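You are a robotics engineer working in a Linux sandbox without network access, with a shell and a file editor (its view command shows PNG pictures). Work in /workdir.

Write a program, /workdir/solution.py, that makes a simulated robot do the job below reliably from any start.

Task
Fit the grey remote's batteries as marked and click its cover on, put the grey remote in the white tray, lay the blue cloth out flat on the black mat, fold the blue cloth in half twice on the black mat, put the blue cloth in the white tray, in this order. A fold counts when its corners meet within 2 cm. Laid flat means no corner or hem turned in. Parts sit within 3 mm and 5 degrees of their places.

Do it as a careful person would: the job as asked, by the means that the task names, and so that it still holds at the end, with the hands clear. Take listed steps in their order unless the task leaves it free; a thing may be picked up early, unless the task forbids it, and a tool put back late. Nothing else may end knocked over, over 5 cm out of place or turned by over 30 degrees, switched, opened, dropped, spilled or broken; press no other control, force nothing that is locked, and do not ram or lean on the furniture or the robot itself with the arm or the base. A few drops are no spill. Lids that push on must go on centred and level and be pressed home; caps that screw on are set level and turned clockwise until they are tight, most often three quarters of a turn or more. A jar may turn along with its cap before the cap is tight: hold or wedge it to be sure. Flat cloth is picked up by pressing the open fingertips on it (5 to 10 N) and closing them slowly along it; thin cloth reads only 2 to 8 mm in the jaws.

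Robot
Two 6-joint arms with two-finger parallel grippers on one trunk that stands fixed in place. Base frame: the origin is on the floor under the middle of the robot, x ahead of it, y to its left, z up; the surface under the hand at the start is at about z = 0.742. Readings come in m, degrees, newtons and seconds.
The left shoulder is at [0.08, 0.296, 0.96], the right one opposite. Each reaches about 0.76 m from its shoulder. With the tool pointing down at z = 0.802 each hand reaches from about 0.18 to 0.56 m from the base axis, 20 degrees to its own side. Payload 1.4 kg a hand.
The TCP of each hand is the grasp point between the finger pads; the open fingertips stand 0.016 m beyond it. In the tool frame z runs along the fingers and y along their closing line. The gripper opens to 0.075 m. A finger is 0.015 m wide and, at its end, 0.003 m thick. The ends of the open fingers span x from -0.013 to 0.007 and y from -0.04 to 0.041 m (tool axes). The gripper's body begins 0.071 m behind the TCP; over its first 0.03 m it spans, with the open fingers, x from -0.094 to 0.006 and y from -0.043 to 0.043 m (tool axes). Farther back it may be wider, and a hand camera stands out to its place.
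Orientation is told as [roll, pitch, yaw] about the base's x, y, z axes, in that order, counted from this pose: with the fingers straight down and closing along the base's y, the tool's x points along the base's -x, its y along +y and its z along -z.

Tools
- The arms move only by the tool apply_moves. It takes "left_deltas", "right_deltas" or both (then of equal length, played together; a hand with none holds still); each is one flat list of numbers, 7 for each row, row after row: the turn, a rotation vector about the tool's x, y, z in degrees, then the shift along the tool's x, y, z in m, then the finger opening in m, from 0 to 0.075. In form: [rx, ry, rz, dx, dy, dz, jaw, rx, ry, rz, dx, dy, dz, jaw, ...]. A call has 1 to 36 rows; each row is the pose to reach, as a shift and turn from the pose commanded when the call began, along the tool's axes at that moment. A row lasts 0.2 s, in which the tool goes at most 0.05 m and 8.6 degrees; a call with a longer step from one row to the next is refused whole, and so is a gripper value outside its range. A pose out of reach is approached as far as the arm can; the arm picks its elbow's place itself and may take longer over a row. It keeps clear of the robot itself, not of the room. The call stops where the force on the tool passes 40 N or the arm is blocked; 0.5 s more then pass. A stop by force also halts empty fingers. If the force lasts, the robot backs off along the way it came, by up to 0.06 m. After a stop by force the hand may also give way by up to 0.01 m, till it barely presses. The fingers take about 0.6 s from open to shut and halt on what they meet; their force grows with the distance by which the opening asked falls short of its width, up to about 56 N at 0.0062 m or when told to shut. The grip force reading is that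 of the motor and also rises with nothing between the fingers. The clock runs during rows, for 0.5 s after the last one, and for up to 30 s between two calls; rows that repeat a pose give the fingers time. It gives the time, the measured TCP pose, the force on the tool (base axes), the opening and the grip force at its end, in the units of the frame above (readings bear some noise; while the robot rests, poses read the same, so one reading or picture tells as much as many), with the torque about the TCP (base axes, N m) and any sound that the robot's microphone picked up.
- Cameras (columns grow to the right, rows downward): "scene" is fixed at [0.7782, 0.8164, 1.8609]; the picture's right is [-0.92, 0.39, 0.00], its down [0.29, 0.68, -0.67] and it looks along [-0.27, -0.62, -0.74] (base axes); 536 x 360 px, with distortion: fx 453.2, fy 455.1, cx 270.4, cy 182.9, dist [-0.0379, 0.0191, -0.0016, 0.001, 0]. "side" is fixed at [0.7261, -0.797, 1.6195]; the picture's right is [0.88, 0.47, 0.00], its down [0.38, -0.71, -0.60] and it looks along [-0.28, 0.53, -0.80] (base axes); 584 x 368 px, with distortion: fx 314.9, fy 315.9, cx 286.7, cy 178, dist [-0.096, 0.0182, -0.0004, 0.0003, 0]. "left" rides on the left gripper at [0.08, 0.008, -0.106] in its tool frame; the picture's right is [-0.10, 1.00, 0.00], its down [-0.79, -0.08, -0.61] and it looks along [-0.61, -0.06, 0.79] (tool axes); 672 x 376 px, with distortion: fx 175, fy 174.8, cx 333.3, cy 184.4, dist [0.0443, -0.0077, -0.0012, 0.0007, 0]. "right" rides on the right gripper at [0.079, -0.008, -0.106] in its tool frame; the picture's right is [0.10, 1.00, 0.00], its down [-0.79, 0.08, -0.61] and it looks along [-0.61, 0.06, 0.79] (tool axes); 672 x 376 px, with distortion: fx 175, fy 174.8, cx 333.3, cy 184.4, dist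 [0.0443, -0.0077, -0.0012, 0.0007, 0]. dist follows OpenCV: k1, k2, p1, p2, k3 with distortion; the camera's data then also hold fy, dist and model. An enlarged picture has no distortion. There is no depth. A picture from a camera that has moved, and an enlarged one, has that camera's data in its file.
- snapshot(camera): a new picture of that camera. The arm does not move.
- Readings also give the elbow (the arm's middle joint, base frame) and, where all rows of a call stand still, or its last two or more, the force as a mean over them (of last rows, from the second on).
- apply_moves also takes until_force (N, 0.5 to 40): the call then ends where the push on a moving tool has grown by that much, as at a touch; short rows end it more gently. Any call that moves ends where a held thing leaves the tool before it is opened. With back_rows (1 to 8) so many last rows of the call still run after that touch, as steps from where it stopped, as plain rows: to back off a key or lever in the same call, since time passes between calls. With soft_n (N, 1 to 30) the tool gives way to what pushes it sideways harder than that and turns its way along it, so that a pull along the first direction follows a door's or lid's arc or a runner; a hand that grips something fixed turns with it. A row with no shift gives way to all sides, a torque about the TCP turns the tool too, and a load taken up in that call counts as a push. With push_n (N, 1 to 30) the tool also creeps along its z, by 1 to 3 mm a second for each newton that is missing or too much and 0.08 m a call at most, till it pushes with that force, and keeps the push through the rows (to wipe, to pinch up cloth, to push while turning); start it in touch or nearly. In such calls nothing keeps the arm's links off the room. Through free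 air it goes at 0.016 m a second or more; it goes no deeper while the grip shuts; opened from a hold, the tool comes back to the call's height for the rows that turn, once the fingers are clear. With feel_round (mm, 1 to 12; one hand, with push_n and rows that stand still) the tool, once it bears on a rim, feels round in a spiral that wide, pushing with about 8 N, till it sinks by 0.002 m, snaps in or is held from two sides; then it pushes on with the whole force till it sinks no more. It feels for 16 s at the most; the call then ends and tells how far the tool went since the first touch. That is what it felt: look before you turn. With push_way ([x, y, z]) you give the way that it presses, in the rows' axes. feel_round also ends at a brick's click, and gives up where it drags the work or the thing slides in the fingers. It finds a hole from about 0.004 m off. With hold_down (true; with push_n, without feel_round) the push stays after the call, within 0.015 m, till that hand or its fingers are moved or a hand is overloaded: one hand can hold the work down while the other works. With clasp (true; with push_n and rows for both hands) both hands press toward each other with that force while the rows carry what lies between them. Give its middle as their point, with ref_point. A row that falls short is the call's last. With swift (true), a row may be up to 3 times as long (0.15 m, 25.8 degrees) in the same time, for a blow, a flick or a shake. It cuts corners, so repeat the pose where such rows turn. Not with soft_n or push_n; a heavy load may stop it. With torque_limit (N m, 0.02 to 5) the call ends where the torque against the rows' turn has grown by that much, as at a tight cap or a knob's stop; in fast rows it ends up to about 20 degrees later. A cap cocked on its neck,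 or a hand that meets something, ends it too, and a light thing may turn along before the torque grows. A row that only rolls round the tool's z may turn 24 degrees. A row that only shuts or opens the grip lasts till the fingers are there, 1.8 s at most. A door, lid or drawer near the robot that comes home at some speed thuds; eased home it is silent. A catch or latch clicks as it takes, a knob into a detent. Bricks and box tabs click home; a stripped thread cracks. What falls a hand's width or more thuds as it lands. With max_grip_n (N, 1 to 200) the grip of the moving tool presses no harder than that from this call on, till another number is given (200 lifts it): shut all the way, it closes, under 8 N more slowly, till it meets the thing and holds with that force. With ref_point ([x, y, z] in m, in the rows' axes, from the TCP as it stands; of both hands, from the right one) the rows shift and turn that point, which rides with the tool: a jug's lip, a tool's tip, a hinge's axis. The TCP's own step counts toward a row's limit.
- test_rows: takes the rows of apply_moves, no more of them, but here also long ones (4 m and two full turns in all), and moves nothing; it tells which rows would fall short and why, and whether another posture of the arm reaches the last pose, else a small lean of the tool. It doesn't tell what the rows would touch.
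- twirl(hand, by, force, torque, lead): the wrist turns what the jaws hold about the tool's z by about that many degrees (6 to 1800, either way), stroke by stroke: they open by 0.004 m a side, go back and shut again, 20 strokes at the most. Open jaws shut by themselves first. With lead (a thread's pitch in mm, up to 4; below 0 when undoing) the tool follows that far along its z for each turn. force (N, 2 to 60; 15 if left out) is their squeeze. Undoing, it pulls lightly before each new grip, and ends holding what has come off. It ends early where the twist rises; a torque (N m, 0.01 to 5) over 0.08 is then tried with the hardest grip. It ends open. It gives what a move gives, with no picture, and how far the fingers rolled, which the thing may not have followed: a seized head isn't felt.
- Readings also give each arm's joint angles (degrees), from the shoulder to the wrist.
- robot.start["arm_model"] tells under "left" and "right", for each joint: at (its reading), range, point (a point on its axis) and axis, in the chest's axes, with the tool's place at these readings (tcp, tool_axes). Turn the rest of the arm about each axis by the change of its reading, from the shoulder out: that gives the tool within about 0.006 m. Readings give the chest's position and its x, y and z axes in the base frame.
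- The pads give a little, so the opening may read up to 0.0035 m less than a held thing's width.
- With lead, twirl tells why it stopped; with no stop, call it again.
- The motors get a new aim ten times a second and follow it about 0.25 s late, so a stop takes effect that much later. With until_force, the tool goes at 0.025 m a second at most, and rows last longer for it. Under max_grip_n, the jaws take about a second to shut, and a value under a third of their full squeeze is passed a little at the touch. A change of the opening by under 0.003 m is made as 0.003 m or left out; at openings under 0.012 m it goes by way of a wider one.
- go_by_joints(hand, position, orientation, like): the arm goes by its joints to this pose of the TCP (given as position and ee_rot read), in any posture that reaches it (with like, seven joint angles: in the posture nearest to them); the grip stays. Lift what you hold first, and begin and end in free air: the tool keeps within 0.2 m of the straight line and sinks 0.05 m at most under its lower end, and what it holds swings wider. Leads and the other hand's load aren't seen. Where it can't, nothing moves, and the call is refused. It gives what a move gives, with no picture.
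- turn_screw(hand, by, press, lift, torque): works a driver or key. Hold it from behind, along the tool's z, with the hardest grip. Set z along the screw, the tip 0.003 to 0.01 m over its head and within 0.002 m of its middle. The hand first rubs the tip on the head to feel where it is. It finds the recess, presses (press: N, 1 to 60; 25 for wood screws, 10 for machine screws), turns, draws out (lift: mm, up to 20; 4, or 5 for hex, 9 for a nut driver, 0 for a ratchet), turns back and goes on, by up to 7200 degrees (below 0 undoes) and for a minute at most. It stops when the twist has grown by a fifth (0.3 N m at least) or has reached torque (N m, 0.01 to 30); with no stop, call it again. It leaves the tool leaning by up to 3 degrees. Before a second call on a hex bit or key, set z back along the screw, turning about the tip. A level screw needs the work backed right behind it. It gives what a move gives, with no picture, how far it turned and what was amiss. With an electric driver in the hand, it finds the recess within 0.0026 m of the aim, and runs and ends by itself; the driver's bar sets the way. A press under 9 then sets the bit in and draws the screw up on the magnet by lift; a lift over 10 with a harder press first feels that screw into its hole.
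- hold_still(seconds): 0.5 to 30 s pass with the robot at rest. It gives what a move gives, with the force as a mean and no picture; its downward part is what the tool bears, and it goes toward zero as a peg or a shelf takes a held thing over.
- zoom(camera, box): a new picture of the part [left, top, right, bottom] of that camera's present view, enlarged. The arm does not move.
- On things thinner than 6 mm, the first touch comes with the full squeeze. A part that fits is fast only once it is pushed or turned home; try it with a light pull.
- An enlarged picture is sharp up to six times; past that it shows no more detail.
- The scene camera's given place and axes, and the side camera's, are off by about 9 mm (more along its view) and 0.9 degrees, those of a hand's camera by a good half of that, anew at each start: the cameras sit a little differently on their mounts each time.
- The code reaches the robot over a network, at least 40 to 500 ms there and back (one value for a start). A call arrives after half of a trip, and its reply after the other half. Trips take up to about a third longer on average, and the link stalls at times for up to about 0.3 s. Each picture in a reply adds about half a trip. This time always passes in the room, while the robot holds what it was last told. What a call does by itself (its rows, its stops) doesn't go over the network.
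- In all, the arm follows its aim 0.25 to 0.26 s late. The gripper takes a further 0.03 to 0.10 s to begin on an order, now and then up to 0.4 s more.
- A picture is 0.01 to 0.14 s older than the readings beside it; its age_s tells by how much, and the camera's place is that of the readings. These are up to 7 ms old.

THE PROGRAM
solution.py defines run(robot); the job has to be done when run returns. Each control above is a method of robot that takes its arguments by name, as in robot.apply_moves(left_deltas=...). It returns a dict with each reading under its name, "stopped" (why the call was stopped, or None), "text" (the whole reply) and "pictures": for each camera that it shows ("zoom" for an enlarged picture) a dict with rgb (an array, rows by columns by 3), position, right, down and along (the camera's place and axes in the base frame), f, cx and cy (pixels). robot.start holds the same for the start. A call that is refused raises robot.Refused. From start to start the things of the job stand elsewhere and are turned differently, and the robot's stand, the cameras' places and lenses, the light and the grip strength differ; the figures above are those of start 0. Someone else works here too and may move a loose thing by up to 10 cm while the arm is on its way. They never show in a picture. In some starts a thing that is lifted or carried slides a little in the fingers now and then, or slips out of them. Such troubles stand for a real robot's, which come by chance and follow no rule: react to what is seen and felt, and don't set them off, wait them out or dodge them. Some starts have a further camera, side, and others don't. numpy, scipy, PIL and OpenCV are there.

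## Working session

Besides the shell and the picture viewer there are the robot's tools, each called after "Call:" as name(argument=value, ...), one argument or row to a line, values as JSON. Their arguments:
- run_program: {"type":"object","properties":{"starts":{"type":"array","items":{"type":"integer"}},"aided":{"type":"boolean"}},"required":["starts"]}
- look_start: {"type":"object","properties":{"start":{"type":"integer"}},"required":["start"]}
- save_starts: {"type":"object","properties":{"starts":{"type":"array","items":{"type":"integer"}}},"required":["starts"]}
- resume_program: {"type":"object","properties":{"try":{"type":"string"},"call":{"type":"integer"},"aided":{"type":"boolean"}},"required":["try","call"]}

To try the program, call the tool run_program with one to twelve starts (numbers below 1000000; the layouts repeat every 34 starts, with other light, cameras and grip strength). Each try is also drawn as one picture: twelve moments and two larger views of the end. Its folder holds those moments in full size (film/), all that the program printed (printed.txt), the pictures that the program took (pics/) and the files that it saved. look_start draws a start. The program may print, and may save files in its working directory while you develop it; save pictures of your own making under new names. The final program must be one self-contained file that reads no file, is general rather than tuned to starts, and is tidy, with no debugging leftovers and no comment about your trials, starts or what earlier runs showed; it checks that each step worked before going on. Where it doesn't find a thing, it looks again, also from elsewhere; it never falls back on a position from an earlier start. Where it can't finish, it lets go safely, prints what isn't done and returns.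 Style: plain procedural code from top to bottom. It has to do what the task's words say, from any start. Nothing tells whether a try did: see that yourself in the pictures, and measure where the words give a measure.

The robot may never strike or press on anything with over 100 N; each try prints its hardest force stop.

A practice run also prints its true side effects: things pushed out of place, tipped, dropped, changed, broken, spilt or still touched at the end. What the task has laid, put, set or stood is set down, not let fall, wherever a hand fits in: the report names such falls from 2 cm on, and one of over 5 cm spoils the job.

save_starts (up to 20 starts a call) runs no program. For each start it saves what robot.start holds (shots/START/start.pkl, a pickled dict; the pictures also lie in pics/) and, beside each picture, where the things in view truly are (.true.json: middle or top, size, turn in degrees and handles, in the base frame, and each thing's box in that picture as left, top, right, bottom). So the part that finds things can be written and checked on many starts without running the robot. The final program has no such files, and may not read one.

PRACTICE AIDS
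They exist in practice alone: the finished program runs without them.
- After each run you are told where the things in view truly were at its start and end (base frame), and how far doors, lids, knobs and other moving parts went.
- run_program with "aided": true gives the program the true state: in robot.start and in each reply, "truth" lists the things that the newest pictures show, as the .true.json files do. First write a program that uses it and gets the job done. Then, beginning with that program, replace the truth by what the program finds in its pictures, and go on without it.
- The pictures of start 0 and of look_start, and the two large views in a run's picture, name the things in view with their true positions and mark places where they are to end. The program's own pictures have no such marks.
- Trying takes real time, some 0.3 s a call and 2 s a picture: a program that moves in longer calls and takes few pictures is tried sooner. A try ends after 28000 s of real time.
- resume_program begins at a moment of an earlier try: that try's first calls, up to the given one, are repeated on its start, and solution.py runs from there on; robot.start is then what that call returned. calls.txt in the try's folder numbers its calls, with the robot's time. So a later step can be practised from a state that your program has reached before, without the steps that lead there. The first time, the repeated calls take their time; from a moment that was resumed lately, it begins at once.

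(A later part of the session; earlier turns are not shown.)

```bash
cd /workdir; head -14 runs/138_start86/log.txt | cut -c1-200; for s in 84 85 87 88 89 90 91 92 93 95; do grep -o "^\[ *[0-9]*| *[0-9]*\]" runs/138_start$s/log.txt | tail -1; done | tr '\n' ' '; ls -l --time-style=full-iso runs/138_start*/film.png | awk '{print $7,$9}' | cut -c1-8,19- | tr '\n' ' '; sed -n '163,165p' runs/138_start94/calls.txt | cut -c1-200; python3 dev/l4.py 138 | cut -c1-200
```

```text
[    5|   6] fixed {'scene': False, 'side': True}
[   36|  44] calib right 8 [-0.11  0.06 -0.1   1.99  0.32  2.53 -3.37 11.63 -5.65  0.15 -0.83 -0.72  1.29 -3.11 -2.2   0.03 -0.16  0.05] [2.3 3.1 1.7 1.6 1.7 4.5 3.3 1. ]
[   69|  87] calib left 6 [  0.16   0.19   0.31  -3.13  -0.09   2.9  -13.01  18.63  -1.34   0.06  -0.67  -1.15   0.39   1.57  -4.28  -0.26   0.19  -0.05] [1.5 1.8 1.9 3.7 1.6 0.8]
[   72|  89] STATE cal call 37
[   79| 109] search remote [0.304 0.132 0.74 ] 90 1.26
[   86| 119]   fit remote [0.51, 0.51]
[   90| 123]   again [0.9 0.3 0.8] 0.48
[   92| 125] at grasp left p [0.3029 0.1269 0.7627] err [-0.9 -1.2  0.8] [-0.1 -0.  -0.1] F [-1.2, 0.0, 1.7] gap 0.0699 0.1 q [ 41.  33. 114.  34.  90. -47.]
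[  101| 135]   slid [1.5 0.4 1.8]
[  103| 137] put down left p [ 0.365  -0.0533  0.7643] err [-0.1  2.1  3.5] [0.5 0.4 0.1] F [-0.2, 1.7, 4.8] gap 0.0473 41.1 q [43. 62. 58. 63. 90. 82.]
[  108| 143]   fit remote [0.57, 0.71]
[  108| 143] marks {1: np.float32(-0.43093303), -1: np.float32(-0.4228669)}
[  117| 155] search battery [0.226 0.308 0.747] -170 0.7
[  117| 155]   separate [-132. -366.    4.]
[ 1177|3434] [ 1272|3708] [ 1128|2812] [ 1061|3081] [ 1118|3271] [ 1252|3478] [ 1110|2919] [ 1168|3023] [ 1172|3229] [ 1019|2917] 00:00:00 runs/138_start84/film.png 00:00:00 runs/138_start85/film.png 00:00:00 runs/138_start86/film.png 00:00:00 runs/138_start87/film.png 00:00:00 runs/138_start88/film.png 00:00:00 runs/138_start89/film.png 00:00:00 runs/138_start90/film.png 00:00:00 runs/138_start91/film.png 00:00:00 runs/138_start92/film.png 00:00:00 runs/138_start93/film.png 00:00:00 runs/138_start94/film.png 00:00:00 runs/138_start95/film.png 163 249.8 s apply_moves
164 250.9 s apply_moves
165 253.0 s apply_moves
== 84
  start  R1 [640 109  -1] R2-1 [-151   28   -1] L4 [591 286  -1] L3-4 [-77 -60  -1]
    nip left 0.05 gap 0.0098 in 0 up -5 [0, 0, 0, 0, 0, 0, 0, 0]
  now     z1  5 -45, 14, 1| -57, 72, 2|  11,109, 1| D110 top 66 at [ 508 -167]
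    nip right 0.04 gap 0.0023 in 4 up -2 [3, 3, 3, 4, 4, 4]
    STOP stopped in row 1 (left hand): the arm was blocked; the commanded pose is now the measured one [([0.5649, 
    STOP stopped in row 3 (left hand): the arm was blocked; the commanded pose is now the measured one [([0.5647, 
    nip left 0.04 gap 0.003 in -2 up -1 [4, 4, 4, 4, 0, 1]
  now     z1 10 -245,  7, 5| -240,195, 1| -17,133, 1| D309 top 34 at [ 565 -182]
    nip left 0.04 gap 0.003 in -2 up -3 [1, 3, 2, 0, 0, 0]
    nip right 0.04 gap 0.0017 in -7 up -2 [1, 2, 3, 1, -5, -5]
  now     R2-1 [-311  -21    7] z1 6 L3-4 [-304  -54    7] z4 1
    STOP stopped in row 1 (left hand): the arm was blocked; the commanded pose is now the measured one [([0.6103, 
    STOP stopped in row 3 (left hand): the arm was blocked; the commanded pose is now the measured one [([0.6088, 
    STOP stopped in row 3 (left hand): the arm was blocked; the commanded pose is now the measured one [([0.6072, 
    STOP stopped in row 3 (left hand): the arm was blocked; the commanded pose is now the measured one [([0.606, 0
    STOP stopped in row 3 (left hand): the arm was blocked; the commanded pose is now the measured one [([0.6052, 
    STOP stopped in row 3 (left hand): the arm was blocked; the commanded pose is now the measured one [([0.6048, 
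    nip left 0.04 gap 0.0019 in -13 up -2 [-1, -2, -3, -5, -8, -10]
    nip right 0.04 gap 0.0021 in 4 up -3 [3, 2, 4, 3, 5, 6]
  now     R2-1 [-306  -18    6] z1 15 L3-4 [-295   -6    1] z4 1
  smoothed R2-1 [-310   -2    6] z1 14 L3-4 [-296   -4    1] z4 1
  smoothed R2-1 [-308    4    6] z1 9 L3-4 [-296   -4    1] z4 1
  now     R2-1 [-308    4    6] z1 9 L3-4 [-296   -4    1] z4 1
  smoothed R2-1 [-308    4    6] z1 11 L3-4 [-296   -7    1] z4 1
  now     R2-1 [-308    4    6] z1 11 L3-4 [-296   -7    1] z4 1
    nip left 0.04 gap 0.0023 in 6 up -6 [4, 3, 3, 3, 4, 5]
    nip right 0.04 gap 0.0019 in 6 up -4 [3, 3, 3, 3, 4, 5]
  now     R2-1 [-301   -7    6] z1 2 L3-4 [-302   17    1] z4 1
  smoothed R2-1 [-286  -10    6] z1 1 L3-4 [-301   13    1] z4 1
  smoothed R2-1 [-286   -9    6] z1 1 L3-4 [-315    9    1] z4 1
  now     R2-1 [-286   -9    6] z1 1 L3-4 [-315    9    1] z4 1
  start  R1 [ 320 -244    7] R2-1 [ 27 -12   8] L4 [337  68   6] L3-4 [-8 -9  7]
  slid    R2-1 [12 -5  8] z1 5 L3-4 [-8 -9  7] z4 6
  slid    R2-1 [5 3 9] z1 3 L3-4 [-8 -9  6] z4 6
    nip right 0.04 gap 0.0028 in -0 up -2 [3, 3, 3, 3, -1, 0]
  taken   R2-1 [ 5  2 10] z1 4 L3-4 [-10   4  37] z4 10
    hem 0.031 left [340. 67. 744.] right [ 322. -249. 747.] end [ 350. -220. 747.]
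  placed  z1  2   4,  1, 9|   3,  8,36|  14, 24,18| D35 top 41 at [ 318 -240]
  off     z1  1   3,  1, 6|  -3,-11,13|  15,  7,25| D29 top 32 at [ 318 -240]
  stroked z1  1   3,  1, 3|  -4,-13, 6|   4, -8,18| D19 top 32 at [ 318 -240]
  pinned2 z1  1   5,  3, 4|   3, -5,18|  11,  1,23| D24 top 33 at [ 318 -241]
  swept2  z1  1   5,  2, 3|   0,-11, 9|   9, -7,19| D21 top 30 at [ 317 -241]
  slid    z1  1   4,  3, 4|  -4, -5,11|   5, -1,21| D20 top 31 at [ 317 -241]
  patted  z1  1   4,  2, 4|  -4, -6,11|   5, -2,20| D19 top 31 at [ 317 -241]
  now     z1  1   4,  2, 4|  -4, -6,11|   5, -2,20| D19 top 31 at [ 317 -241]
    nip right 0.075 gap 0.0058 in 0 up -3 [0, 0, 0, 0, 0, 0, 0, 0, 0, 0, 0, 0]
  taken   z1 16   5,  1,33|  -8, -5,46|   4, -4,54| D38 top 54 at [ 326 -236]
  placed  z1 16   4,  0,33|  -9, -5,45|   3, -5,54| D38 top 54 at [ 340 -560]
  off     z1  6   5, -2,21|  -5,-14,32|  14, -6,85| D80 top 85 at [ 336 -562]
  splayed z1  3   4,  0, 8|   1,-12,14|  36, 13,33| D48 top 39 at [ 344 -575]
  ironed  z1  3   4,  1, 6|   3,-14, 7|   6,-12,16| D18 top 36 at [ 350 -571]
== 85
  start  R1 [ 338 -214    5] R2-1 [-12  27  10] L4 [315  98   1] L3-4 [32 15  2]
  slid    R2-1 [-12  27  10] z1 5 L3-4 [33  9  4] z4 1
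  slid    R2-1 [-12  26  10] z1 5 L3-4 [18  3  6] z4 1
  slid    R2-1 [-13  26  10] z1 5 L3-4 [ 8 -6 13] z4 1
  slid    R2-1 [-13  26  10] z1 5 L3-4 [ -4 -23  13] z4 1
    MISHAP the corners of the first fold do not meet
  now     R2-1 [-13  26  10] z1 5 L3-4 [ -4 -23  13] z4 1
  slid    R2-1 [-13  26  10] z1 5 L3-4 [-1 -9  8] z4 1
  slid    R2-1 [-4  3  6] z1 2 L3-4 [ 0 -7 11] z4 1
  slid    R2-1 [-2  8 11] z1 8 L3-4 [ 0 -7 11] z4 1
    nip right 0.04 gap 0.0028 in 4 up -2 [2, 3, 2, 3, 4, 4]
  taken   R2-1 [-2  8 11] z1 8 L3-4 [ -9 -18  33] z4 32
    hem 0.035 left [315. 97. 744.] right [ 338. -216. 747.] end [ 363. -180. 747.]
  placed  z1  6  -3,  6,11|  -5, 22,26|   8, 33,40| D48 top 52 at [ 339 -215]
  off     z1  5  -4,  0,12|  -3, 31,24|  -5, 31,28| D38 top 40 at [ 340 -217]
  stroked z1  9  -3,  0,13|  -3,  5,28| -25, 31,15| D40 top 30 at [ 342 -218]
  pinned2 z1  4  -2,  0, 5|  -5, 11,17| -18, 32,11| D37 top 31 at [ 343 -218]
  swept2  z1  3  -5,  0, 4|  -5, 10,21| -22, 29, 8| D36 top 28 at [ 344 -219]
  slid    z1  4  -1, -6, 4|  13,-14, 4|  -8,  7,13| D31 top 24 at [ 344 -222]
  slid    z1  4  -1, -6, 4|  13,-13, 2| -11, 15,13| D38 top 23 at [ 344 -222]
  patted  z1  2   0, -7, 3|  13,-14, 3| -11, 16,13| D39 top 23 at [ 344 -222]
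  now     z1  2   0, -7, 3|  13,-14, 3| -11, 16,13| D39 top 23 at [ 344 -222]
    nip right 0.075 gap 0.0038 in 0 up -0 [0, 0, 0, 0, 0, 0, 0, 0, 0, 0, 0, 0]
  taken   z1  4   3, -7,25|   7, -3,36|   9,  5,26| D32 top 45 at [ 345 -223]
    MISHAP a layer stayed behind
  now     z1  4  -9,  6, 9|   6, -5,32|  -9, 14,24| D29 top 43 at [ 345 -226]
    nip right 0.075 gap 0.0048 in 0 up -3 [0, 0, 0, 0, 0, 0, 0, 0, 0, 0, 0, 0]
  taken   z1 33  -3,  8,23|   5, -2,59|   1,  7,50| D38 top 72 at [ 342 -222]
  placed  z1 34   2,  8,25|   4, -3,59|   3,  7,51| D35 top 73 at [ 413 -485]
  off     z1 12  -4, 17, 3| -14,  8,40| -17, 18,24| D39 top 50 at [ 417 -492]
  splayed z1  7 -11, 24, 4|  -8,  0,14| -24, 22, 4| D32 top 38 at [ 428 -511]
  ironed  z1  4 -10, 21, 3|  -7, -4, 6| -29, 23, 3| D37 top 38 at [ 437 -501]
== 86
== 87
== 88
  start  R1 [ 335 -203   10] R2-1 [-11   5  14] L4 [317 106   7] L3-4 [37  7 14]
  slid    R2-1 [-10   4  15] z1 10 L3-4 [10 -8 16] z4 8
  slid    R2-1 [-10   3  15] z1 10 L3-4 [ 5 -9 17] z4 8
    nip right 0.04 gap 0.0025 in -1 up -2 [2, 3, 2, 3, 2, 2]
  taken   R2-1 [-7  0 17] z1 10 L3-4 [-3 -3 43] z4 30
    hem 0.03 left [320. 105. 744.] right [ 326. -206. 747.] end [ 352. -176. 747.]
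  placed  z1 10  -7,  0,17|   1,  7,37|   4, 17,32| D28 top 57 at [ 334 -203]
  off     z1 10  -9, -1,14| -16,  1,11| -20, 17,11| D26 top 30 at [ 334 -203]
  stroked z1  6  -6,  2, 7| -18,  5, 1| -23, 25, 3| D34 top 28 at [ 330 -209]
  pinned2 z1  7  -6,  2, 8| -16,  6, 3| -15, 25, 6| D29 top 24 at [ 330 -209]
  swept2  z1  7  -6,  2, 8| -16,  6, 3| -15, 25, 6| D29 top 22 at [ 330 -209]
  slid    z1  5   7, -6, 4|  -3, -5, 5|  -3,  8, 9| D17 top 23 at [ 329 -210]
  slid    z1  5   7, -7, 4|  -3, -3, 6|  -5,  9, 8| D20 top 23 at [ 329 -209]
  patted  z1  4   7, -6, 3|  -3, -2, 4|  -5, 10, 7| D20 top 23 at [ 329 -210]
  now     z1  4   7, -6, 3|  -3, -2, 4|  -5, 10, 7| D20 top 23 at [ 329 -210]
    nip right 0.075 gap 0.0053 in 0 up -4 [0, 0, 0, 0, 0, 0, 0, 0, 0, 0, 0, 0]
  taken   z1 17  10,  6,38|   2, -2,33|   2, -1,38| D24 top 49 at [ 331 -202]
  placed  z1 18   8,  8,39|   2, -2,33|   1, -1,38| D23 top 51 at [ 437 -530]
  off     z1  5   3,  4,23| -12, -1,12| -13, -2,20| D19 top 42 at [ 446 -535]
  splayed z1  3  12,  4, 9|  -9, -4, 3| -18,  0, 5| D30 top 33 at [ 447 -538]
  ironed  z1  3  14,  6, 8| -14, -6, 3| -24, -2, 3| D39 top 34 at [ 453 -529]
== 89
== 90
  start  R1 [ 347 -207    1] R2-1 [ 15 -11   1] L4 [352 107   9] L3-4 [  2 -12  22]
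  slid    R2-1 [ 15 -11   1] z1 1 L3-4 [ -1 -14  23] z4 9
  slid    R2-1 [23 -2  1] z1 1 L3-4 [ -1 -14  23] z4 9
  slid    R2-1 [ 2 -1  2] z1 1 L3-4 [ -1 -13  23] z4 9
  slid    R2-1 [3 4 3] z1 1 L3-4 [ -1 -13  23] z4 9
    nip right 0.04 gap 0.0029 in 7 up -2 [2, 4, 6, 8, 7, 6]
  taken   R2-1 [3 4 3] z1 1 L3-4 [ -2 -17  41] z4 25
    hem 0.039 left [357. 106. 744.] right [ 345. -208. 747.] end [ 375. -172. 747.]
  placed  z1  1   3,  2, 3|  11,  8,30|  19, 29,30| D45 top 36 at [ 345 -205]
  off     z1  1   6, -2, 2|  -2,  0, 2|   9, 10,21| D24 top 33 at [ 344 -204]
  stroked z1  1   5, -3, 1|  -4,  1, 1|  -4,  9, 3| D15 top 21 at [ 344 -204]
  pinned2 z1  1   5, -3, 2|  -6,  3, 2|  -6, 11, 6| D18 top 23 at [ 344 -204]
  swept2  z1  1   5, -3, 1|  -7,  2, 1|  -7, 11, 3| D18 top 23 at [ 344 -204]
  slid    z1  1   8, -7, 1|  -5, -3, 1|  -4,  1, 3| D14 top 20 at [ 344 -204]
  slid    z1  1   8, -7, 1|  -5, -3, 1|  -1,  2, 5| D13 top 25 at [ 344 -204]
  patted  z1  1   8, -7, 1|  -6, -3, 1|  -2,  2, 4| D14 top 25 at [ 344 -204]
  now     z1  1   8, -7, 1|  -6, -3, 1|  -2,  2, 4| D14 top 25 at [ 344 -204]
    nip right 0.075 gap 0.0046 in 0 up -3 [0, 0, 0, 0, 0, 0, 0, 0, 0, 0, 0, 0]
  taken   z1 15  -2, -4,25|  -6, -6,38|  -4, -2,51| D36 top 51 at [ 348 -193]
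  placed  z1 13  -2, -3,23|  -7, -3,35|  -5, -1,49| D36 top 49 at [ 445 -519]
  off     z1  3  -3,  1,13|   0, -9,28|  -9,  1,33| D31 top 40 at [ 442 -527]
  splayed z1  3   2,-11, 3|  -4, -6, 5|  -5,  4, 8| D17 top 21 at [ 441 -539]
  ironed  z1  3   4,-12, 3|  -5, -7, 4|  -8,  4, 4| D20 top 21 at [ 449 -533]
== 91
== 92
== 93
  start  R1 [ 331 -189   18] R2-1 [ 11 -26   5] L4 [332 115   1] L3-4 [ -7 -18  15]
  slid    R2-1 [  2 -16   5] z1 18 L3-4 [ 1 -8 18] z4 1
  slid    R2-1 [  6 -13   5] z1 18 L3-4 [ 1 -8 18] z4 1
    nip right 0.04 gap 0.0026 in 8 up -0 [3, 5, 5, 8, 8, 7]
  taken   R2-1 [  4 -11   4] z1 17 L3-4 [16 -9 41] z4 26
    hem 0.039 left [334. 115. 744.] right [ 330. -205. 747.] end [ 359. -168. 747.]
  placed  z1 17   2, -9, 5|  13,  6,41|  -7, 15,35| D40 top 50 at [ 329 -191]
  off     z1 17   2, -9, 4|   7, -9, 8| -10, 10,16| D26 top 49 at [ 328 -191]
  stroked z1 17   2,-10, 4|   5,-14, 4| -10, 13,16| D33 top 50 at [ 326 -192]
  pinned2 z1 16   5, -7, 3|  13, -9, 4|  -1, 14, 7| D27 top 49 at [ 325 -193]
  swept2  z1 16   5, -9, 3|  14,-13, 4|  -4, 14, 9| D32 top 40 at [ 324 -192]
  slid    z1 19  10,-27, 1|  24,-37, 1|   4,-16,10| D47 top 40 at [ 330 -189]
  slid    z1 19  11,-28, 1|  22,-35, 1|   1,-17,11| D45 top 40 at [ 330 -188]
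  slid    z1 19  10,-27, 1|  19,-31, 1|  -1,-12,10| D40 top 40 at [ 330 -188]
  patted  z1 18  12,-25, 1|  22,-30, 2|   3,-11, 5| D40 top 40 at [ 328 -190]
  now     z1 18  12,-25, 1|  22,-30, 2|   3,-11, 5| D40 top 40 at [ 328 -190]
== 94
== 95
  start  R1 [ 328 -176    1] R2-1 [-3  8  4] L4 [329 138   4] L3-4 [-4  7 10]
  slid    R2-1 [-3  8  4] z1 1 L3-4 [ 1 -4 22] z4 3
    nip right 0.04 gap 0.0036 in 6 up -2 [3, 5, 9, 9, 10, 6]
  taken   R2-1 [-2  9  3] z1 1 L3-4 [ -3 -13  43] z4 13
    hem 0.037 left [331. 137. 744.] right [ 324. -175. 747.] end [ 352. -138. 747.]
  placed  z1  1  -1,  6, 4|   4, 12,31|   4, 44,28| D51 top 35 at [ 327 -175]
  off     z1  1  -2,  6, 2|  -6,  3, 3|  -4, 17,23| D28 top 23 at [ 327 -175]
  stroked z1  1  -2,  6, 1|  -8,  3, 2|  -7, 10,11| D15 top 17 at [ 327 -175]
  pinned2 z1  1  -3,  6, 2|  -8,  3, 3|   2, 15, 6| D15 top 18 at [ 327 -175]
  swept2  z1  1  -3,  6, 2|  -8,  3, 3|   2, 15, 6| D15 top 18 at [ 327 -175]
  slid    z1  1  -2,  6, 1|  -8,  3, 2|  -1,  7,11| D12 top 20 at [ 327 -175]
  patted  z1  1  -2,  6, 1|  -8,  2, 2|  -1,  7, 8| D10 top 20 at [ 327 -175]
  now     z1  1  -2,  6, 1|  -8,  2, 2|  -1,  7, 8| D10 top 20 at [ 327 -175]
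    nip right 0.075 gap 0.0052 in 0 up -3 [0, 0, 0, 0, 0, 0, 0, 0, 0, 0, 0, 0]
  taken   z1 12   1,  2,23|   3, -2,17|   7,  5,33| D22 top 42 at [ 327 -165]
  placed  z1 14   1,  2,25|   3, -2,19|   8,  5,34| D22 top 51 at [ 359 -399]
  off     z1  3  11, -7,10|  12,-13, 5|  16, -9,21| D25 top 46 at [ 354 -395]
  splayed z1  3  13, -7, 8|  10,-19, 3|  13,-12,18| D23 top 37 at [ 363 -407]
  ironed  z1  3  16, -8, 7|  11,-23, 3|   7,-17,16| D25 top 32 at [ 370 -396]
```

```bash
cd /workdir && cat src/60_see.py; grep -n -A75 "^def calibrate\|^def get_bearings" src/30_camera.py | head -130
```

```text
# ---------------------------------------------------------------- seeing the cloth

CLOTH = 0.31  # the length of its sides
BLUE = 0.075  # from this share of blue on, a pixel shows the cloth


def square(middle, half):
    return at_height(middle, MAT_Z) + box_corners((-half, half), (-half, half), [0])


def blue_maps(views, grid):
    return np.array([sample(shades(view, 0.6).blue, project(view, grid)) for view in views])


def footprint(views):
    """The largest patch of the table that every camera which sees it shows as blue; None if there is none."""
    grid = np.dstack([TABLE, np.full(TABLE.shape[:2], MAT_Z + 0.002)])
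    maps = blue_maps(views, grid)
    blue = ~(maps < BLUE).any(0) & (maps > BLUE).any(0) & S.table
    count, labels, stats, _ = cv2.connectedComponentsWithStats(blue.astype(np.uint8))
    if count < 2 or stats[1:, 4].max() * CELL ** 2 < 0.04 * CLOTH ** 2:
        return None
    mask = labels == 1 + stats[1:, 4].argmax()
    contour = max(cv2.findContours(mask.astype(np.uint8), cv2.RETR_EXTERNAL, cv2.CHAIN_APPROX_NONE)[0], key=len)[::-1, 0]
    rim = grid[contour[:, 1], contour[:, 0]]
    rim = (np.roll(rim, 1, 0) + 2 * rim + np.roll(rim, -1, 0)) / 4
    length = np.r_[0, np.cumsum(np.linalg.norm(np.roll(rim, -1, 0) - rim, axis=1))]
    rim = np.column_stack([np.interp(np.arange(0, length[-1], CELL), length[:-1], rim[:, k], period=length[-1]) for k in range(3)])
    depth = cv2.distanceTransform(mask.astype(np.uint8), cv2.DIST_L2, 3)
    return SimpleNamespace(points=grid[mask], core=grid[depth > 0.6 * depth.max()], middle=grid[mask].mean(0), rim=rim,
                           corners=corners_of(rim), area=mask.sum() * CELL ** 2 / CLOTH ** 2)


def corners_of(rim):
    """The places where an outline juts out, counter-clockwise: their tip, inward way, angle and bluntness."""
    ahead, behind = unit(np.roll(rim, -10, 0) - rim), unit(np.roll(rim, 10, 0) - rim)
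    bend = 180 - np.degrees(np.arctan2(np.cross(ahead, behind)[:, 2], (ahead * behind).sum(1))) % 360
    bend += np.linspace(0, 1e-6, len(bend))
    corners = []
    for k in np.flatnonzero(bend > 25):
        if bend[k] == np.take(bend, range(k - 10, k + 11), mode="wrap").max():
            near, far = (np.take(rim, [k + n, k - n], 0, mode="wrap") for n in (4, 18))
            sides = unit(far - near)
            along = np.linalg.lstsq(np.column_stack([sides[0], -sides[1]]), near[1] - near[0], rcond=None)[0]
            corners.append(SimpleNamespace(tip=rim[k], inward=unit((far - rim[k]).sum(0)), blunt=np.linalg.norm(near[0] + along[0] * sides[0] - rim[k]),
                                           angle=np.degrees(np.arccos(np.clip(sides[0] @ sides[1], -1, 1)))))
    return corners


def stand_back():
    """Lift both hands to where their cameras overlook the mat."""
    paths, apart_way = {}, unit(at_height(place(aim("left")) - place(aim("right")), 0))
    for hand in HANDS:
        resync(hand)
        clear = reaching(hand, shift(0.03 * SIDE[hand] * (apart_way + Y) + max(0.86 - fingertips(hand)[2], 0) * Z) @ aim(hand))
        point = at_height(place(S.mat) + [-0.17, 0.21 * SIDE[hand], 0], 1.03)
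        point = np.clip(point, [0.28, -0.38, 0], [0.34, 0.3, 2])
        overlook = leaning(hand, point, 0.7 * heading(place(S.mat) - point), 12 * unit(at_height(place(S.mat) - point, 0)))
        paths[hand] = swing(hand, *[clear] * reachable(hand, clear, 1), overlook)
    if not follow(paths, {hand: OPEN for hand in HANDS}, pause=2):
        raise Failed("an arm was stopped on its way")


def survey():
    """The cloth's footprint, if it lies on the mat or close to it."""
    stand_back()
    views = [look_closely(name, square(place(S.mat), 0.25)) for name in S.lens]
    cloth = footprint(views)
    draw_survey(cloth, views)
    return cloth if cloth and np.abs(carry(inv(S.mat), cloth.middle)[:2]).max() < 0.2 else None


def find_heap():
    """Find the cloth anywhere on the table, looking from more and more places."""
    for hand in HANDS:
        for pose in [None] + vantage_poses(hand):
            if pose is not None:
                park(OTHER[hand])
                travel(hand, pose, pause=2)
            views = [look(name) for name in S.lens]
            cloth = footprint(views)
            draw_survey(cloth, views)
            if cloth and cloth.area > 0.1:
                return cloth
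    raise Failed("the blue cloth was not found")


def blue_near(hand, guess, reach):
    """The points within reach of `guess` where the hand's camera shows the cloth."""
    steps = np.arange(-reach, reach, 0.001)
    grid = at_height(guess, MAT_Z + 0.002) + box_corners(steps, steps, [0])
    grid = grid[np.linalg.norm((grid - guess)[:, :2], axis=1) < reach]
    view = look_closely(hand, square(guess, reach)); LAST[:] = [view]
    return grid[blue_maps([view], grid)[0] > 0.11]


def tip_of(points, guess, inward):
    """The point near `guess` that juts out farthest against the way `inward`."""
    if len(points) < 50:
        raise Failed("the cloth is not where it was")
    return points[np.argsort(points @ inward + 0.1 * np.linalg.norm(points - guess, axis=1))[:5]].mean(0)


def edge_near(view, guess, inward, width=0.016):
    """Where the cloth begins on the line through `guess` along `inward`."""
    steps = np.arange(-0.04, 0.04, 0.0005)
    lanes = np.linspace(-width, width, 9)[:, None] * np.cross(Z, inward)
    blue = blue_maps([view], at_height(guess, MAT_Z + 0.003) + steps[:, None, None] * inward + lanes)[0]
    begins = (blue[1:] > 0.11) & (blue[:-1] <= 0.11)
    if begins.any(0).sum() < 3:
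        raise Failed("the cloth has moved")
    return guess + np.median(steps[begins.argmax(0)][begins.any(0)]) * inward


def four_corners(cloth):
    """The corners of the rectangle about the cloth, counter-clockwise from the near left one, and its own tips nearest to them."""
    box = np.insert(cv2.boxPoints(cv2.minAreaRect(cloth.rim[:, :2].astype(np.float32))), 2, cloth.middle[2], 1)
    angles = [(heading(point - cloth.middle) - 90) % 360 for point in box]
    box = box[np.argsort(angles)]
    return box, np.array([cloth.rim[np.linalg.norm(cloth.rim - point, axis=1).argmin()] for point in box])


def is_rectangle(cloth, long, short, slack):
    """Whether the cloth lies on the mat as a rectangle with about these sides."""
    box, tips = four_corners(cloth)
    sides = np.linalg.norm(tips - np.roll(tips, 1, 0), axis=1)
    sides = np.roll(sides, int(sides[1] + sides[3] > sides[0] + sides[2]))
    fill = cloth.area * CLOTH ** 2 / cv2.contourArea(tips[:, :2].astype(np.float32))
    DBG('  rect', np.round(sides * 1000), 'fill %.2f' % fill, 'box', np.round(np.linalg.norm(box - tips, axis=1) * 1000))
    return np.abs(carry(inv(S.mat), cloth.rim)[:, :2]).max() < MAT_SIZE / 2 + 0.005 and np.abs(sides - [long, short] * 2).max() < slack and abs(fill - 1) < slack / short + 0.02


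def flaws(cloth):
    """The corners that an outspread cloth's hems point to, how far it falls short of each, and how far the hems stray from straight."""
    box, hems, stray = four_corners(cloth)[0], [], []
    for start, end in zip(box, np.roll(box, -1, 0)):
        inward = np.cross(Z, unit(end - start))
        along, depth = (cloth.rim - start) @ (end - start) / np.linalg.norm(end - start) ** 2, (cloth.rim - start) @ inward
        hem = (np.abs(along - 0.5) < 0.38) & (depth < 0.06)
        slope, offset = np.polyfit(along[hem], depth[hem], 1)
        hems.append((start + offset * inward, end - start + slope * inward))
        stray.append(np.abs(depth - offset - slope * along)[hem].max())
    corners = np.array([a + u * np.linalg.lstsq(np.column_stack([u, -v]), b - a, rcond=None)[0][0]
                        for (a, u), (b, v) in zip(np.roll(hems, 1, 0), hems)])
    short = [((corner - cloth.rim) @ unit(corner - corners.mean(0))).min() for corner in corners]
    return corners, np.array(short), max(stray)


def is_folded(cloth, times):
    """Whether the cloth lies on the mat, flat or folded in half once or twice. The longer it takes, the more curl may pass as flat."""
    if cloth is None or abs(cloth.area * 2 ** times - 1) > (0.25 if times else 0.12):
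        return False
    if times:
        return is_rectangle(cloth, CLOTH / times, CLOTH / 2, 0.05 - 0.01 * times)
    corners, short, stray = flaws(cloth)
    sides = np.linalg.norm(corners - np.roll(corners, 1, 0), axis=1); DBG('  flaws', np.round(short * 1000), round(stray * 1000), 'sides', np.round(sides * 1000), 'slack', round(S.slack * 1000))
    return is_rectangle(cloth, CLOTH, CLOTH, 0.016 + S.slack) and max(*short, stray - 0.005, (1 - cloth.area) * 0.33) < S.slack


def top_tip(view, corner, ways, reach):
    """The tip of the uppermost layer within reach of a corner: the innermost point from which fine lines run along both `ways`."""
    cell, length = 0.0004, 55
    steps = np.arange(-0.03, 0.075, cell)
    grid = at_height(corner, MAT_Z + 0.005) + steps[:, None, None] * ways[0] + steps[:, None] * ways[1]
    pixels = project(view, grid)
    light = np.log(sample(shades_of(view).light, pixels))
    on_cloth = cv2.dilate((sample(shades_of(view).blue, pixels) > 0.11).astype(np.uint8), np.ones((5, 5)))
    arms = []
    for image, where in ((light, on_cloth), (light.T, on_cloth.T)):
        slope = np.nan_to_num(np.gradient(cv2.GaussianBlur(image, (0, 0), sigmaX=2.5, sigmaY=0.8), axis=0))
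        fine = np.abs(slope - cv2.GaussianBlur(slope, (0, 0), sigmaX=0.1, sigmaY=3))
        noise = np.median(fine[where > 0])
        lines = cv2.dilate(np.clip(fine / noise / 4 - 0.6, 0, 1) * where, np.ones((3, 1)))
        kernels = [cv2.line(np.zeros((2 * length + 1,) * 2, np.float32), (length, length), (2 * length, length + k), 1 / length) for k in range(-18, 19, 2)]
        arms.append(np.max([cv2.filter2D(lines, -1, kernel, borderType=cv2.BORDER_CONSTANT) for kernel in kernels], axis=0))
    score = np.minimum(arms[0], arms[1].T)
    peaks = (score == cv2.dilate(score, np.ones((15, 15)))) & (score > 0.6) & (np.maximum(steps[:, None], steps) < reach)
    best = np.unravel_index(np.argmax(np.where(peaks, score + 12 * (steps[:, None] + steps), -9)), score.shape); LAST[:] = [light, lines.T, score, best]
    return grid[best] - 0.0015 * (ways[0] + ways[1]) if peaks.any() else None


274:def calibrate(hand):
275-    """Fit the arm's joint offsets and its mount and camera errors to several views of the mat."""
276-    sightings = []
277-
278-    def misses(errors):
279-        parts = [(errors - ERROR_MEAN) / ERROR_SPREAD]
280-        for q, pose, weight in sightings:
281-            off = inv(pose) @ true_pose(hand, q, errors) @ mount(hand, errors)
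282-            parts.append(weight @ np.r_[place(off) * 1000, twist_of(off)])
283-        return np.concatenate(parts)
284-
285-    for pose in calibration_poses(hand):
286-        travel(hand, pose, pause=3)
287-        view = look(hand)
288-        if not sightings:
289-            green, q, start = shades(view, 2).green, S.link[hand], view.pose
290-            guesses = [true_pose(hand, q + np.r_[0, 0, 0, offset]) @ mount(hand) for offset in box_corners(*[range(-6, 7, 2)] * 3)]
291-            view.pose = max(guesses, key=lambda guess: mat_contrast(SimpleNamespace(lens=view.lens, pose=guess), green, S.mat))
292-        fit = pose_from_mat(view)
293-        if fit:
294-            view.pose = fit[0]
295-            learn_tint(view)
296-            sightings.append((S.link[hand].copy(), *fit))
297-            S.errors[hand] = least_squares(misses, S.errors[hand], loss="soft_l1", f_scale=2, x_scale=ERROR_SPREAD, max_nfev=12).x
298-    DBG('calib', hand, len(sightings), np.round(S.errors[hand], 2), np.round(np.abs(misses(S.errors[hand])[18:]).reshape(-1, 6).max(1), 1))
299-    if len(sightings) < 3:
300-        raise Failed(f"the {hand} camera could not be calibrated on the mat")
301-
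302-
303:def get_bearings():
304-    for hand in HANDS:
305-        resync(hand)
306-    follow({hand: swing(hand, tool([0.27, 0.42 * SIDE[hand], 1.0], 10 * SIDE[hand], 10)) for hand in HANDS}, pause=2)
307-    if not find_mat([look(name) for name in S.fixed]):
308-        raise Failed("the black mat was not found")
309-    for hand in ("right", "left"):
310-        calibrate(hand)
311-        park(hand)
312-
313-
```

```bash
cd /workdir && sed -n 1,273p src/30_camera.py | sed -n '128,273p'; ls runs/138_start86/pics | head -8
```

```text
    red, green, blue = np.moveaxis(rgb / rgb.sum(2, keepdims=True), 2, 0)
    greenness = green - (red + blue) / 2
    return SimpleNamespace(light=rgb.mean(2), green=greenness, blue=blue - red - 0.35 * greenness, red=red - green,
                           pale=rgb.min(2) / np.nanpercentile(np.append(rgb[::4, ::4, 1], 99), 80))


def outline(size_x, size_y, count, margin=0.03):
    """Points along the edges of a centred rectangle, and the outward direction at each."""
    along = np.linspace(margin - 0.5, 0.5 - margin, count)
    points, outward = [], []
    for direction in (X, Y, -X, -Y):
        points.append((direction / 2 + np.outer(along, np.cross(Z, direction))) * [size_x, size_y, 0])
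        outward.append(np.tile(direction, (count, 1)))
    return np.vstack(points), np.vstack(outward)


def find_edges(image, middle, normal, reach, or_falls=False):
    """Where the image rises most steeply along each normal, within `reach` pixels, and by how much."""
    offsets = np.arange(-reach - 2, reach + 2.1, 0.5)
    profile = sample(image, middle[:, None] + offsets[:, None] * normal[:, None])
    slope = np.nan_to_num(profile[:, 4:] - profile[:, :-4])
    slope = np.abs(slope) if or_falls else slope
    best = slope.argmax(1)
    near = np.abs(np.arange(slope.shape[1]) - best[:, None]) < 5
    weight = np.clip(slope - 0.6 * slope.max(1, keepdims=True), 0, None) * near
    offset = (weight * offsets[2:-2]).sum(1) / (weight.sum(1) + 1e-9)
    usable = (best > 0) & (best < slope.shape[1] - 1) & np.isfinite(profile).all(1)
    return middle + offset[:, None] * normal, np.where(usable, slope.max(1), 0)


def edge_misses(view, pose, points, found, normal):
    return np.nan_to_num(((project(view, carry(pose, points)) - found) * normal).sum(1))


# ---------------------------------------------------------------- calibration on the mat

ERROR_MEAN = np.r_[0, 0, 0.2, -1, 0, 0, -4, 0, -0.5, 0, -0.85, 0, np.zeros(6)]
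ERROR_SPREAD = np.r_[0.4, 0.4, 0.4, 2.2, 2.2, 2.2, 20, 20, 4, 0.3, 0.4, 1, 4, 4, 4, 0.3, 0.3, 0.3]
MAT_EDGE, MAT_OUT = outline(MAT_SIZE, MAT_SIZE, 60)
MAT_EDGE[:, 2] = TABLE_Z - MAT_Z  # the outline that shows is the mat's foot


def on_mat(points):
    return (np.abs(carry(inv(S.mat), points)[..., :2]) < MAT_SIZE / 2).all(-1)


def mat_contrast(view, green, pose, band=0.014):
    """How well a mat at `pose` shows as a colourless square within the green top."""
    outer = sample(green, project(view, carry(pose, MAT_EDGE + band * MAT_OUT)))
    inner = sample(green, project(view, carry(pose, MAT_EDGE - band * MAT_OUT)))
    return np.nansum(np.clip(outer, 0, 0.07) - np.clip(inner, 0, 0.07))


def mat_edges(view, seen, pose, reach):
    image = seen.green if reach > 4 else np.log(seen.light)
    middle = project(view, carry(pose, MAT_EDGE))
    along = unit(project(view, carry(pose, MAT_EDGE + 0.001 * np.cross(Z, MAT_OUT))) - middle)
    normal = along[:, ::-1] * [-1, 1]
    found, strength = find_edges(image, middle, normal, reach)
    good = (strength > 0) & (sample(seen.green, found + 3 * normal) > 0.045) & (np.abs(sample(seen.green, found - 3 * normal)) < 0.035)
    return MAT_EDGE[good], found[good], normal[good]


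def learn_tint(view):
    """The mat is grey, so its colour in a picture is the camera's colour cast."""
    pixels = project(view, carry(S.mat, MAT_EDGE * 0.9))
    colour = np.array([np.nanmedian(sample(view.rgb[..., k], pixels)) for k in range(3)], np.float32)
    S.tint[view.name] = colour / colour.mean()


def pose_from_mat(view, reaches=(10, 5, 2.5, 2.5)):
    """The camera pose at which the mat's edges fit the picture, and how firmly they fix it; None if they don't."""
    seen, step = shades(view), np.zeros(6)
    trial = SimpleNamespace(lens=view.lens, pose=view.pose)

    def misses(step):
        trial.pose = view.pose @ nudge(step)
        return np.r_[edge_misses(trial, S.mat, *edges), step / [50, 50, 50, 10, 10, 10]]

    for reach in reaches:
        trial.pose = view.pose @ nudge(step)
        edges = mat_edges(trial, seen, S.mat, reach)
        if len(edges[0]) < 50:
            return None
        fit = least_squares(misses, step, loss="cauchy", f_scale=reach / 8)
        step = fit.x
    if np.median(np.abs(fit.fun)) > 0.3:
        return None
    spread = np.linalg.inv(fit.jac.T @ fit.jac) * 0.3 ** 2 + np.diag([0.3, 0.3, 0.3, 0.06, 0.06, 0.06]) ** 2
    return view.pose @ nudge(step), np.linalg.cholesky(np.linalg.inv(spread)).T


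def find_mat(views):
    """Search the table for the mat in the fixed cameras' pictures, then correct their poses by it."""
    cell = 0.005
    xs, ys = np.arange(0, 1.0, cell), np.arange(-0.7, 0.7, cell)
    grid = np.stack([*np.meshgrid(xs, ys), np.full((len(ys), len(xs)), MAT_Z)], -1)
    green = sum(np.nan_to_num(np.clip(sample(shades(view).green, project(view, grid)), 0, 0.07) - 0.035) for view in views)
    best = (-np.inf, None)
    for yaw in range(-45, 45, 3):
        kernel = np.zeros((131, 131), np.float32)
        for size, value in ((MAT_SIZE + 0.05, 1), (MAT_SIZE, -1), (MAT_SIZE - 0.05, -0.15)):
            corners = cv2.boxPoints(((65, 65), (size / cell, size / cell), yaw))
            cv2.fillConvexPoly(kernel, np.round(corners).astype(np.int32), value)
        _, score, _, (i, j) = cv2.minMaxLoc(cv2.filter2D(green, -1, kernel, borderType=cv2.BORDER_CONSTANT))
        if score > best[0]:
            best = (score, shift(xs[i], ys[j], MAT_Z) @ turn(2, yaw))
    S.mat = best[1]
    for reach in (10, 5):
        edges = [(view, mat_edges(view, shades(view), S.mat, reach)) for view in views]
        fit = least_squares(lambda v: np.concatenate([v / 99] + [edge_misses(view, S.mat @ nudge([*v[:2], 0, 0, 0, v[2]]), *found)
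                                                               for view, found in edges]), np.zeros(3), loss="soft_l1", f_scale=3)
        S.mat = S.mat @ nudge([*fit.x[:2], 0, 0, 0, fit.x[2]])
    fits = {view.name: pose_from_mat(view) or pose_from_mat(view, (18, 10, 5, 2.5, 2.5)) for view in views}; DBG('fixed', {k: bool(v) for k, v in fits.items()})
    for view in views:
        learn_tint(view)
    if any(fits.values()):
        S.fixed = {name: fit[0] for name, fit in fits.items() if fit}
        S.lens = {name: S.lens[name] for name in (*S.fixed, *HANDS)}
    return any(fits.values())


def park(hand, jaw=None):
    travel(hand, tool([0.27, 0.42 * SIDE[hand], 1.0], 10 * SIDE[hand], 10), jaw)


def calibration_poses(hand):
    """Poses of very unlike attitudes, each placed so that the hand's camera sees much of the mat."""
    side, edge = SIDE[hand], carry(S.mat, MAT_EDGE[::4])
    towards = heading(place(S.mat) - SHOULDER[hand])
    spots = box_corners(np.arange(0.3, 0.56, 0.06), side * np.arange(-0.12, 0.25, 0.06), (0.89, 0.94, 1.0))

    def edges_in_view(pose):
        trial = SimpleNamespace(lens=S.lens[hand], pose=pose @ mount(hand))
        pixels = project(trial, edge) / trial.lens.size
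        inside = (np.abs(pixels - 0.5) < 0.47).all(1) & ((pixels[:, 1] < 0.42) | (np.abs(pixels[:, 0] - 0.5) > 0.24))
        return np.sqrt(inside.reshape(4, -1).sum(1)).sum()

    for twisted, lean, sideways in ((0, 10, 0), (-45, 20, 15), (-90, -15, -15), (-40, -25, 0),
                                    (0, -20, -25), (45, -15, 20), (90, 0, -10), (20, 25, 0)):
        attitude = turn(2, towards + side * twisted) @ turn(0, side * sideways) @ tool([0, 0, 0], 0, lean)
        poses = [pose for pose in (shift(spot) @ attitude for spot in spots) if room(hand, pose) > 6]
        if poses:
            yield max(poses, key=edges_in_view)


000_left.json
000_left.png
000_right.json
000_right.png
000_scene.json
000_scene.png
000_side.json
000_side.png
```

```bash
cd /workdir && ls runs/138_start86/pics | grep -v json | head -12 | tr '\n' ' '; cat dev/hd.py; sed -n 1,127p src/30_camera.py | grep -n -A14 "^def view_of\|^def camera\|^def shades(" ; cat runs/138_start86/pics/000_scene.json | head -c 600
```

```text
000_left.png 000_right.png 000_scene.png 000_side.png 004_scene.png 005_side.png 007_right.png 010_right.png 012_right.png 015_right.png 017_right.png 020_right.png import sys,glob,pickle,json
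exec(''.join(open(f).read() for f in sorted(glob.glob('/workdir/src/[1-8]*.py'))))
exec(open('/workdir/dev/dbg.py').read())
22:def camera(name):
23-    """A view without a picture: where a camera now stands, and its lens."""
24-    pose = now(name) @ mount(name) if name in HANDS else S.fixed[name]
25-    return SimpleNamespace(name=name, pose=pose, lens=S.lens[name])
26-
27-
28:def view_of(name, picture):
29-    if name in HANDS:
30-        note_joints(name, given_pose(picture) @ inv(S.mount[name]))
31-    view = camera(name)
32-    view.rgb, view.lens = picture["rgb"], lens_of(picture)
33-    view.arms = {hand: (S.link[hand].copy(), gap(hand)) for hand in HANDS}
34-    return view
35-
36-
37-def look(name):
38-    return view_of(name, listen(S.robot.snapshot(camera=name))["pictures"][name])
39-
40-
41-def look_closely(name, points):
42-    """An enlarged picture that holds the given points, as far as the camera sees them."""
--
124:def shades(view, blur=0.8):
125-    """Brightness and colour shares of a picture, NaN where the robot hides the room."""
126-    rgb = cv2.GaussianBlur(view.rgb.astype(np.float32), (0, 0), blur) / S.tint[view.name] + 2
127-    rgb[hidden_by_robot(view)] = np.nan
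{"position": [-0.0458, 0.9845, 2.1805], "right": [-0.9504, -0.311, 0.0], "down": [-0.2351, 0.7184, -0.6547], "along": [0.2036, -0.6222, -0.7559], "f": 460.5, "cx": 270.4, "cy": 182.9, "fy": 462.5, "dist": [-0.0379, 0.0191, -0.0016, 0.001, 0], "model": "radial", "age_s": 0.028}
```

View /workdir/runs/138_start86/pics/004_scene.png

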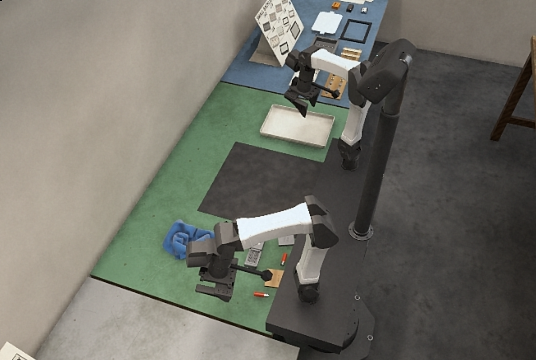

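```bash
cd /workdir && sed -n 1,21p src/30_camera.py; sed -n 41,123p src/30_camera.py | grep -v "^$" | head -90; grep -h "fixed {" runs/13[0-8]_start*/log.txt | cut -c13- | sort | uniq -c
```

```text
# ---------------------------------------------------------------- cameras

def lens_of(picture):
    matrix = np.array([[picture["f"], 0, picture["cx"]], [0, picture.get("fy") or picture["f"], picture["cy"]], [0, 0, 1]])
    distortion = np.zeros(5) if picture.get("dist") is None else np.array(picture["dist"], float)
    return SimpleNamespace(matrix=matrix, distortion=distortion, size=np.array(picture["rgb"].shape[1::-1]))


def given_pose(picture):
    u, _, v = np.linalg.svd(np.column_stack([picture["right"], picture["down"], picture["along"]]))
    pose = shift(picture["position"])
    pose[:3, :3] = u @ v
    return pose


def mount(hand, errors=None):
    """The camera's true pose in the tool frame."""
    errors = S.errors[hand] if errors is None else errors
    return shift(errors[12:15] / 1000) @ twist(errors[15:18]) @ S.mount[hand]


def look_closely(name, points):
    """An enlarged picture that holds the given points, as far as the camera sees them."""
    view = camera(name)
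    pixels = project(view, points)
    pixels = np.clip(pixels[np.isfinite(pixels[:, 0])], 0, view.lens.size)
    if not len(pixels):
        return look(name)
    low, high = pixels.min(0), pixels.max(0)
    half = view.lens.size / 2 * np.clip(((high - low + 2) / view.lens.size).max(), 1 / 6, 1)
    if half[0] > view.lens.size[0] / 2.4:
        return look(name)
    middle = np.clip((low + high) / 2, half, view.lens.size - half)
    box = [int(round(v)) for v in (*(middle - half), *(middle + half))]
    return view_of(name, listen(S.robot.zoom(camera=name, box=box))["pictures"]["zoom"])
def pixels_of(lens, local):
    """Pixels of points given in the camera's own axes; NaN far outside its field."""
    depth = np.where(local[..., 2] > 0.35 * np.linalg.norm(local, axis=-1), local[..., 2], np.nan)
    x, y = local[..., 0] / depth, local[..., 1] / depth
    k1, k2, p1, p2, k3 = lens.distortion
    r2 = x * x + y * y
    scale = 1 + r2 * (k1 + r2 * (k2 + r2 * k3))
    x, y = x * scale + 2 * p1 * x * y + p2 * (r2 + 2 * x * x), y * scale + p1 * (r2 + 2 * y * y) + 2 * p2 * x * y
    return np.stack([lens.matrix[0, 0] * x + lens.matrix[0, 2], lens.matrix[1, 1] * y + lens.matrix[1, 2]], -1)
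def project(view, points):
    return pixels_of(view.lens, carry(inv(view.pose), points))
def rays(view, pixels):
    flat = cv2.undistortPoints(np.asarray(pixels, float).reshape(-1, 1, 2), view.lens.matrix, view.lens.distortion)[:, 0]
    return unit(np.column_stack([flat, np.ones(len(flat))]) @ view.pose[:3, :3].T)
def on_plane(view, pixels, z):
    along = rays(view, pixels)
    return place(view.pose) + along * ((z - view.pose[2, 3]) / along[:, 2:])
def sample(image, pixels):
    """Image values at pixels; NaN outside the picture."""
    pixels = np.nan_to_num(pixels, nan=-9.0)
    return map_coordinates(image, [pixels[..., 1], pixels[..., 0]], order=1, cval=np.nan, output=np.float32)
def gripper_hulls(opening):
    """Convex pieces, in the tool frame, that enclose the fingers and the gripper's body."""
    fingers = [np.vstack([box_corners((-0.009, 0.008), (side * (opening / 2 - 0.001), side * (opening / 2 + 0.005)), [TIP + 0.001]),
                          box_corners((-0.075, 0.01), (side * (opening / 2 - 0.002), side * (opening / 2 + 0.04)), [-0.06])])
               for side in (-1, 1)]
    return fingers + [box_corners((-0.096, 0.008), (-0.05, 0.05), (-0.05, -0.2))]
def cover_up(mask, view, hull):
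    """Mark the pixels that a convex body hides."""
    mixed = hull[:, None, None] + (hull[None, :, None] - hull[:, None, None]) * np.linspace(0, 0.5, 7)[:, None]
    pixels = project(view, mixed.reshape(-1, 3))
    pixels = pixels[np.isfinite(pixels[:, 0])]
    if len(pixels) > 2:
        cv2.fillConvexPoly(mask, cv2.convexHull(np.round(pixels).astype(np.int32)), 1)
def hidden_by_robot(view):
    """Mask of the pixels that the grippers, the arms and their platform may hide."""
    mask = np.zeros(view.rgb.shape[:2], np.uint8)
    for hand, (q, opening) in view.arms.items():
        pose = true_pose(hand, q)
        hulls = [carry(pose, hull) for hull in gripper_hulls(opening)]
        if hand != view.name:
            ball = box_corners(*[(-0.035, 0.035)] * 3)
            joints = chain(hand, q)[1]
            hulls += [np.vstack([ball + a, ball + b]) for a, b in zip(joints[:4], joints[1:5])]
            hulls.append(carry(pose, box_corners((0, 0.1), (-0.02, 0.02), (-0.09, -0.14))))
        else:
            hulls += [carry(footing(hand, S.errors[hand]), box_corners((0.05, 0.167), (y, y + 0.11), PLATFORM[:, 2]))
                      for y in np.arange(-0.44, 0.4, 0.11)]
        for hull in hulls:
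            cover_up(mask, view, hull)
    return mask > 0
      1  fixed {'scene': False, 'side': True}
     23  fixed {'scene': True, 'side': True}
```

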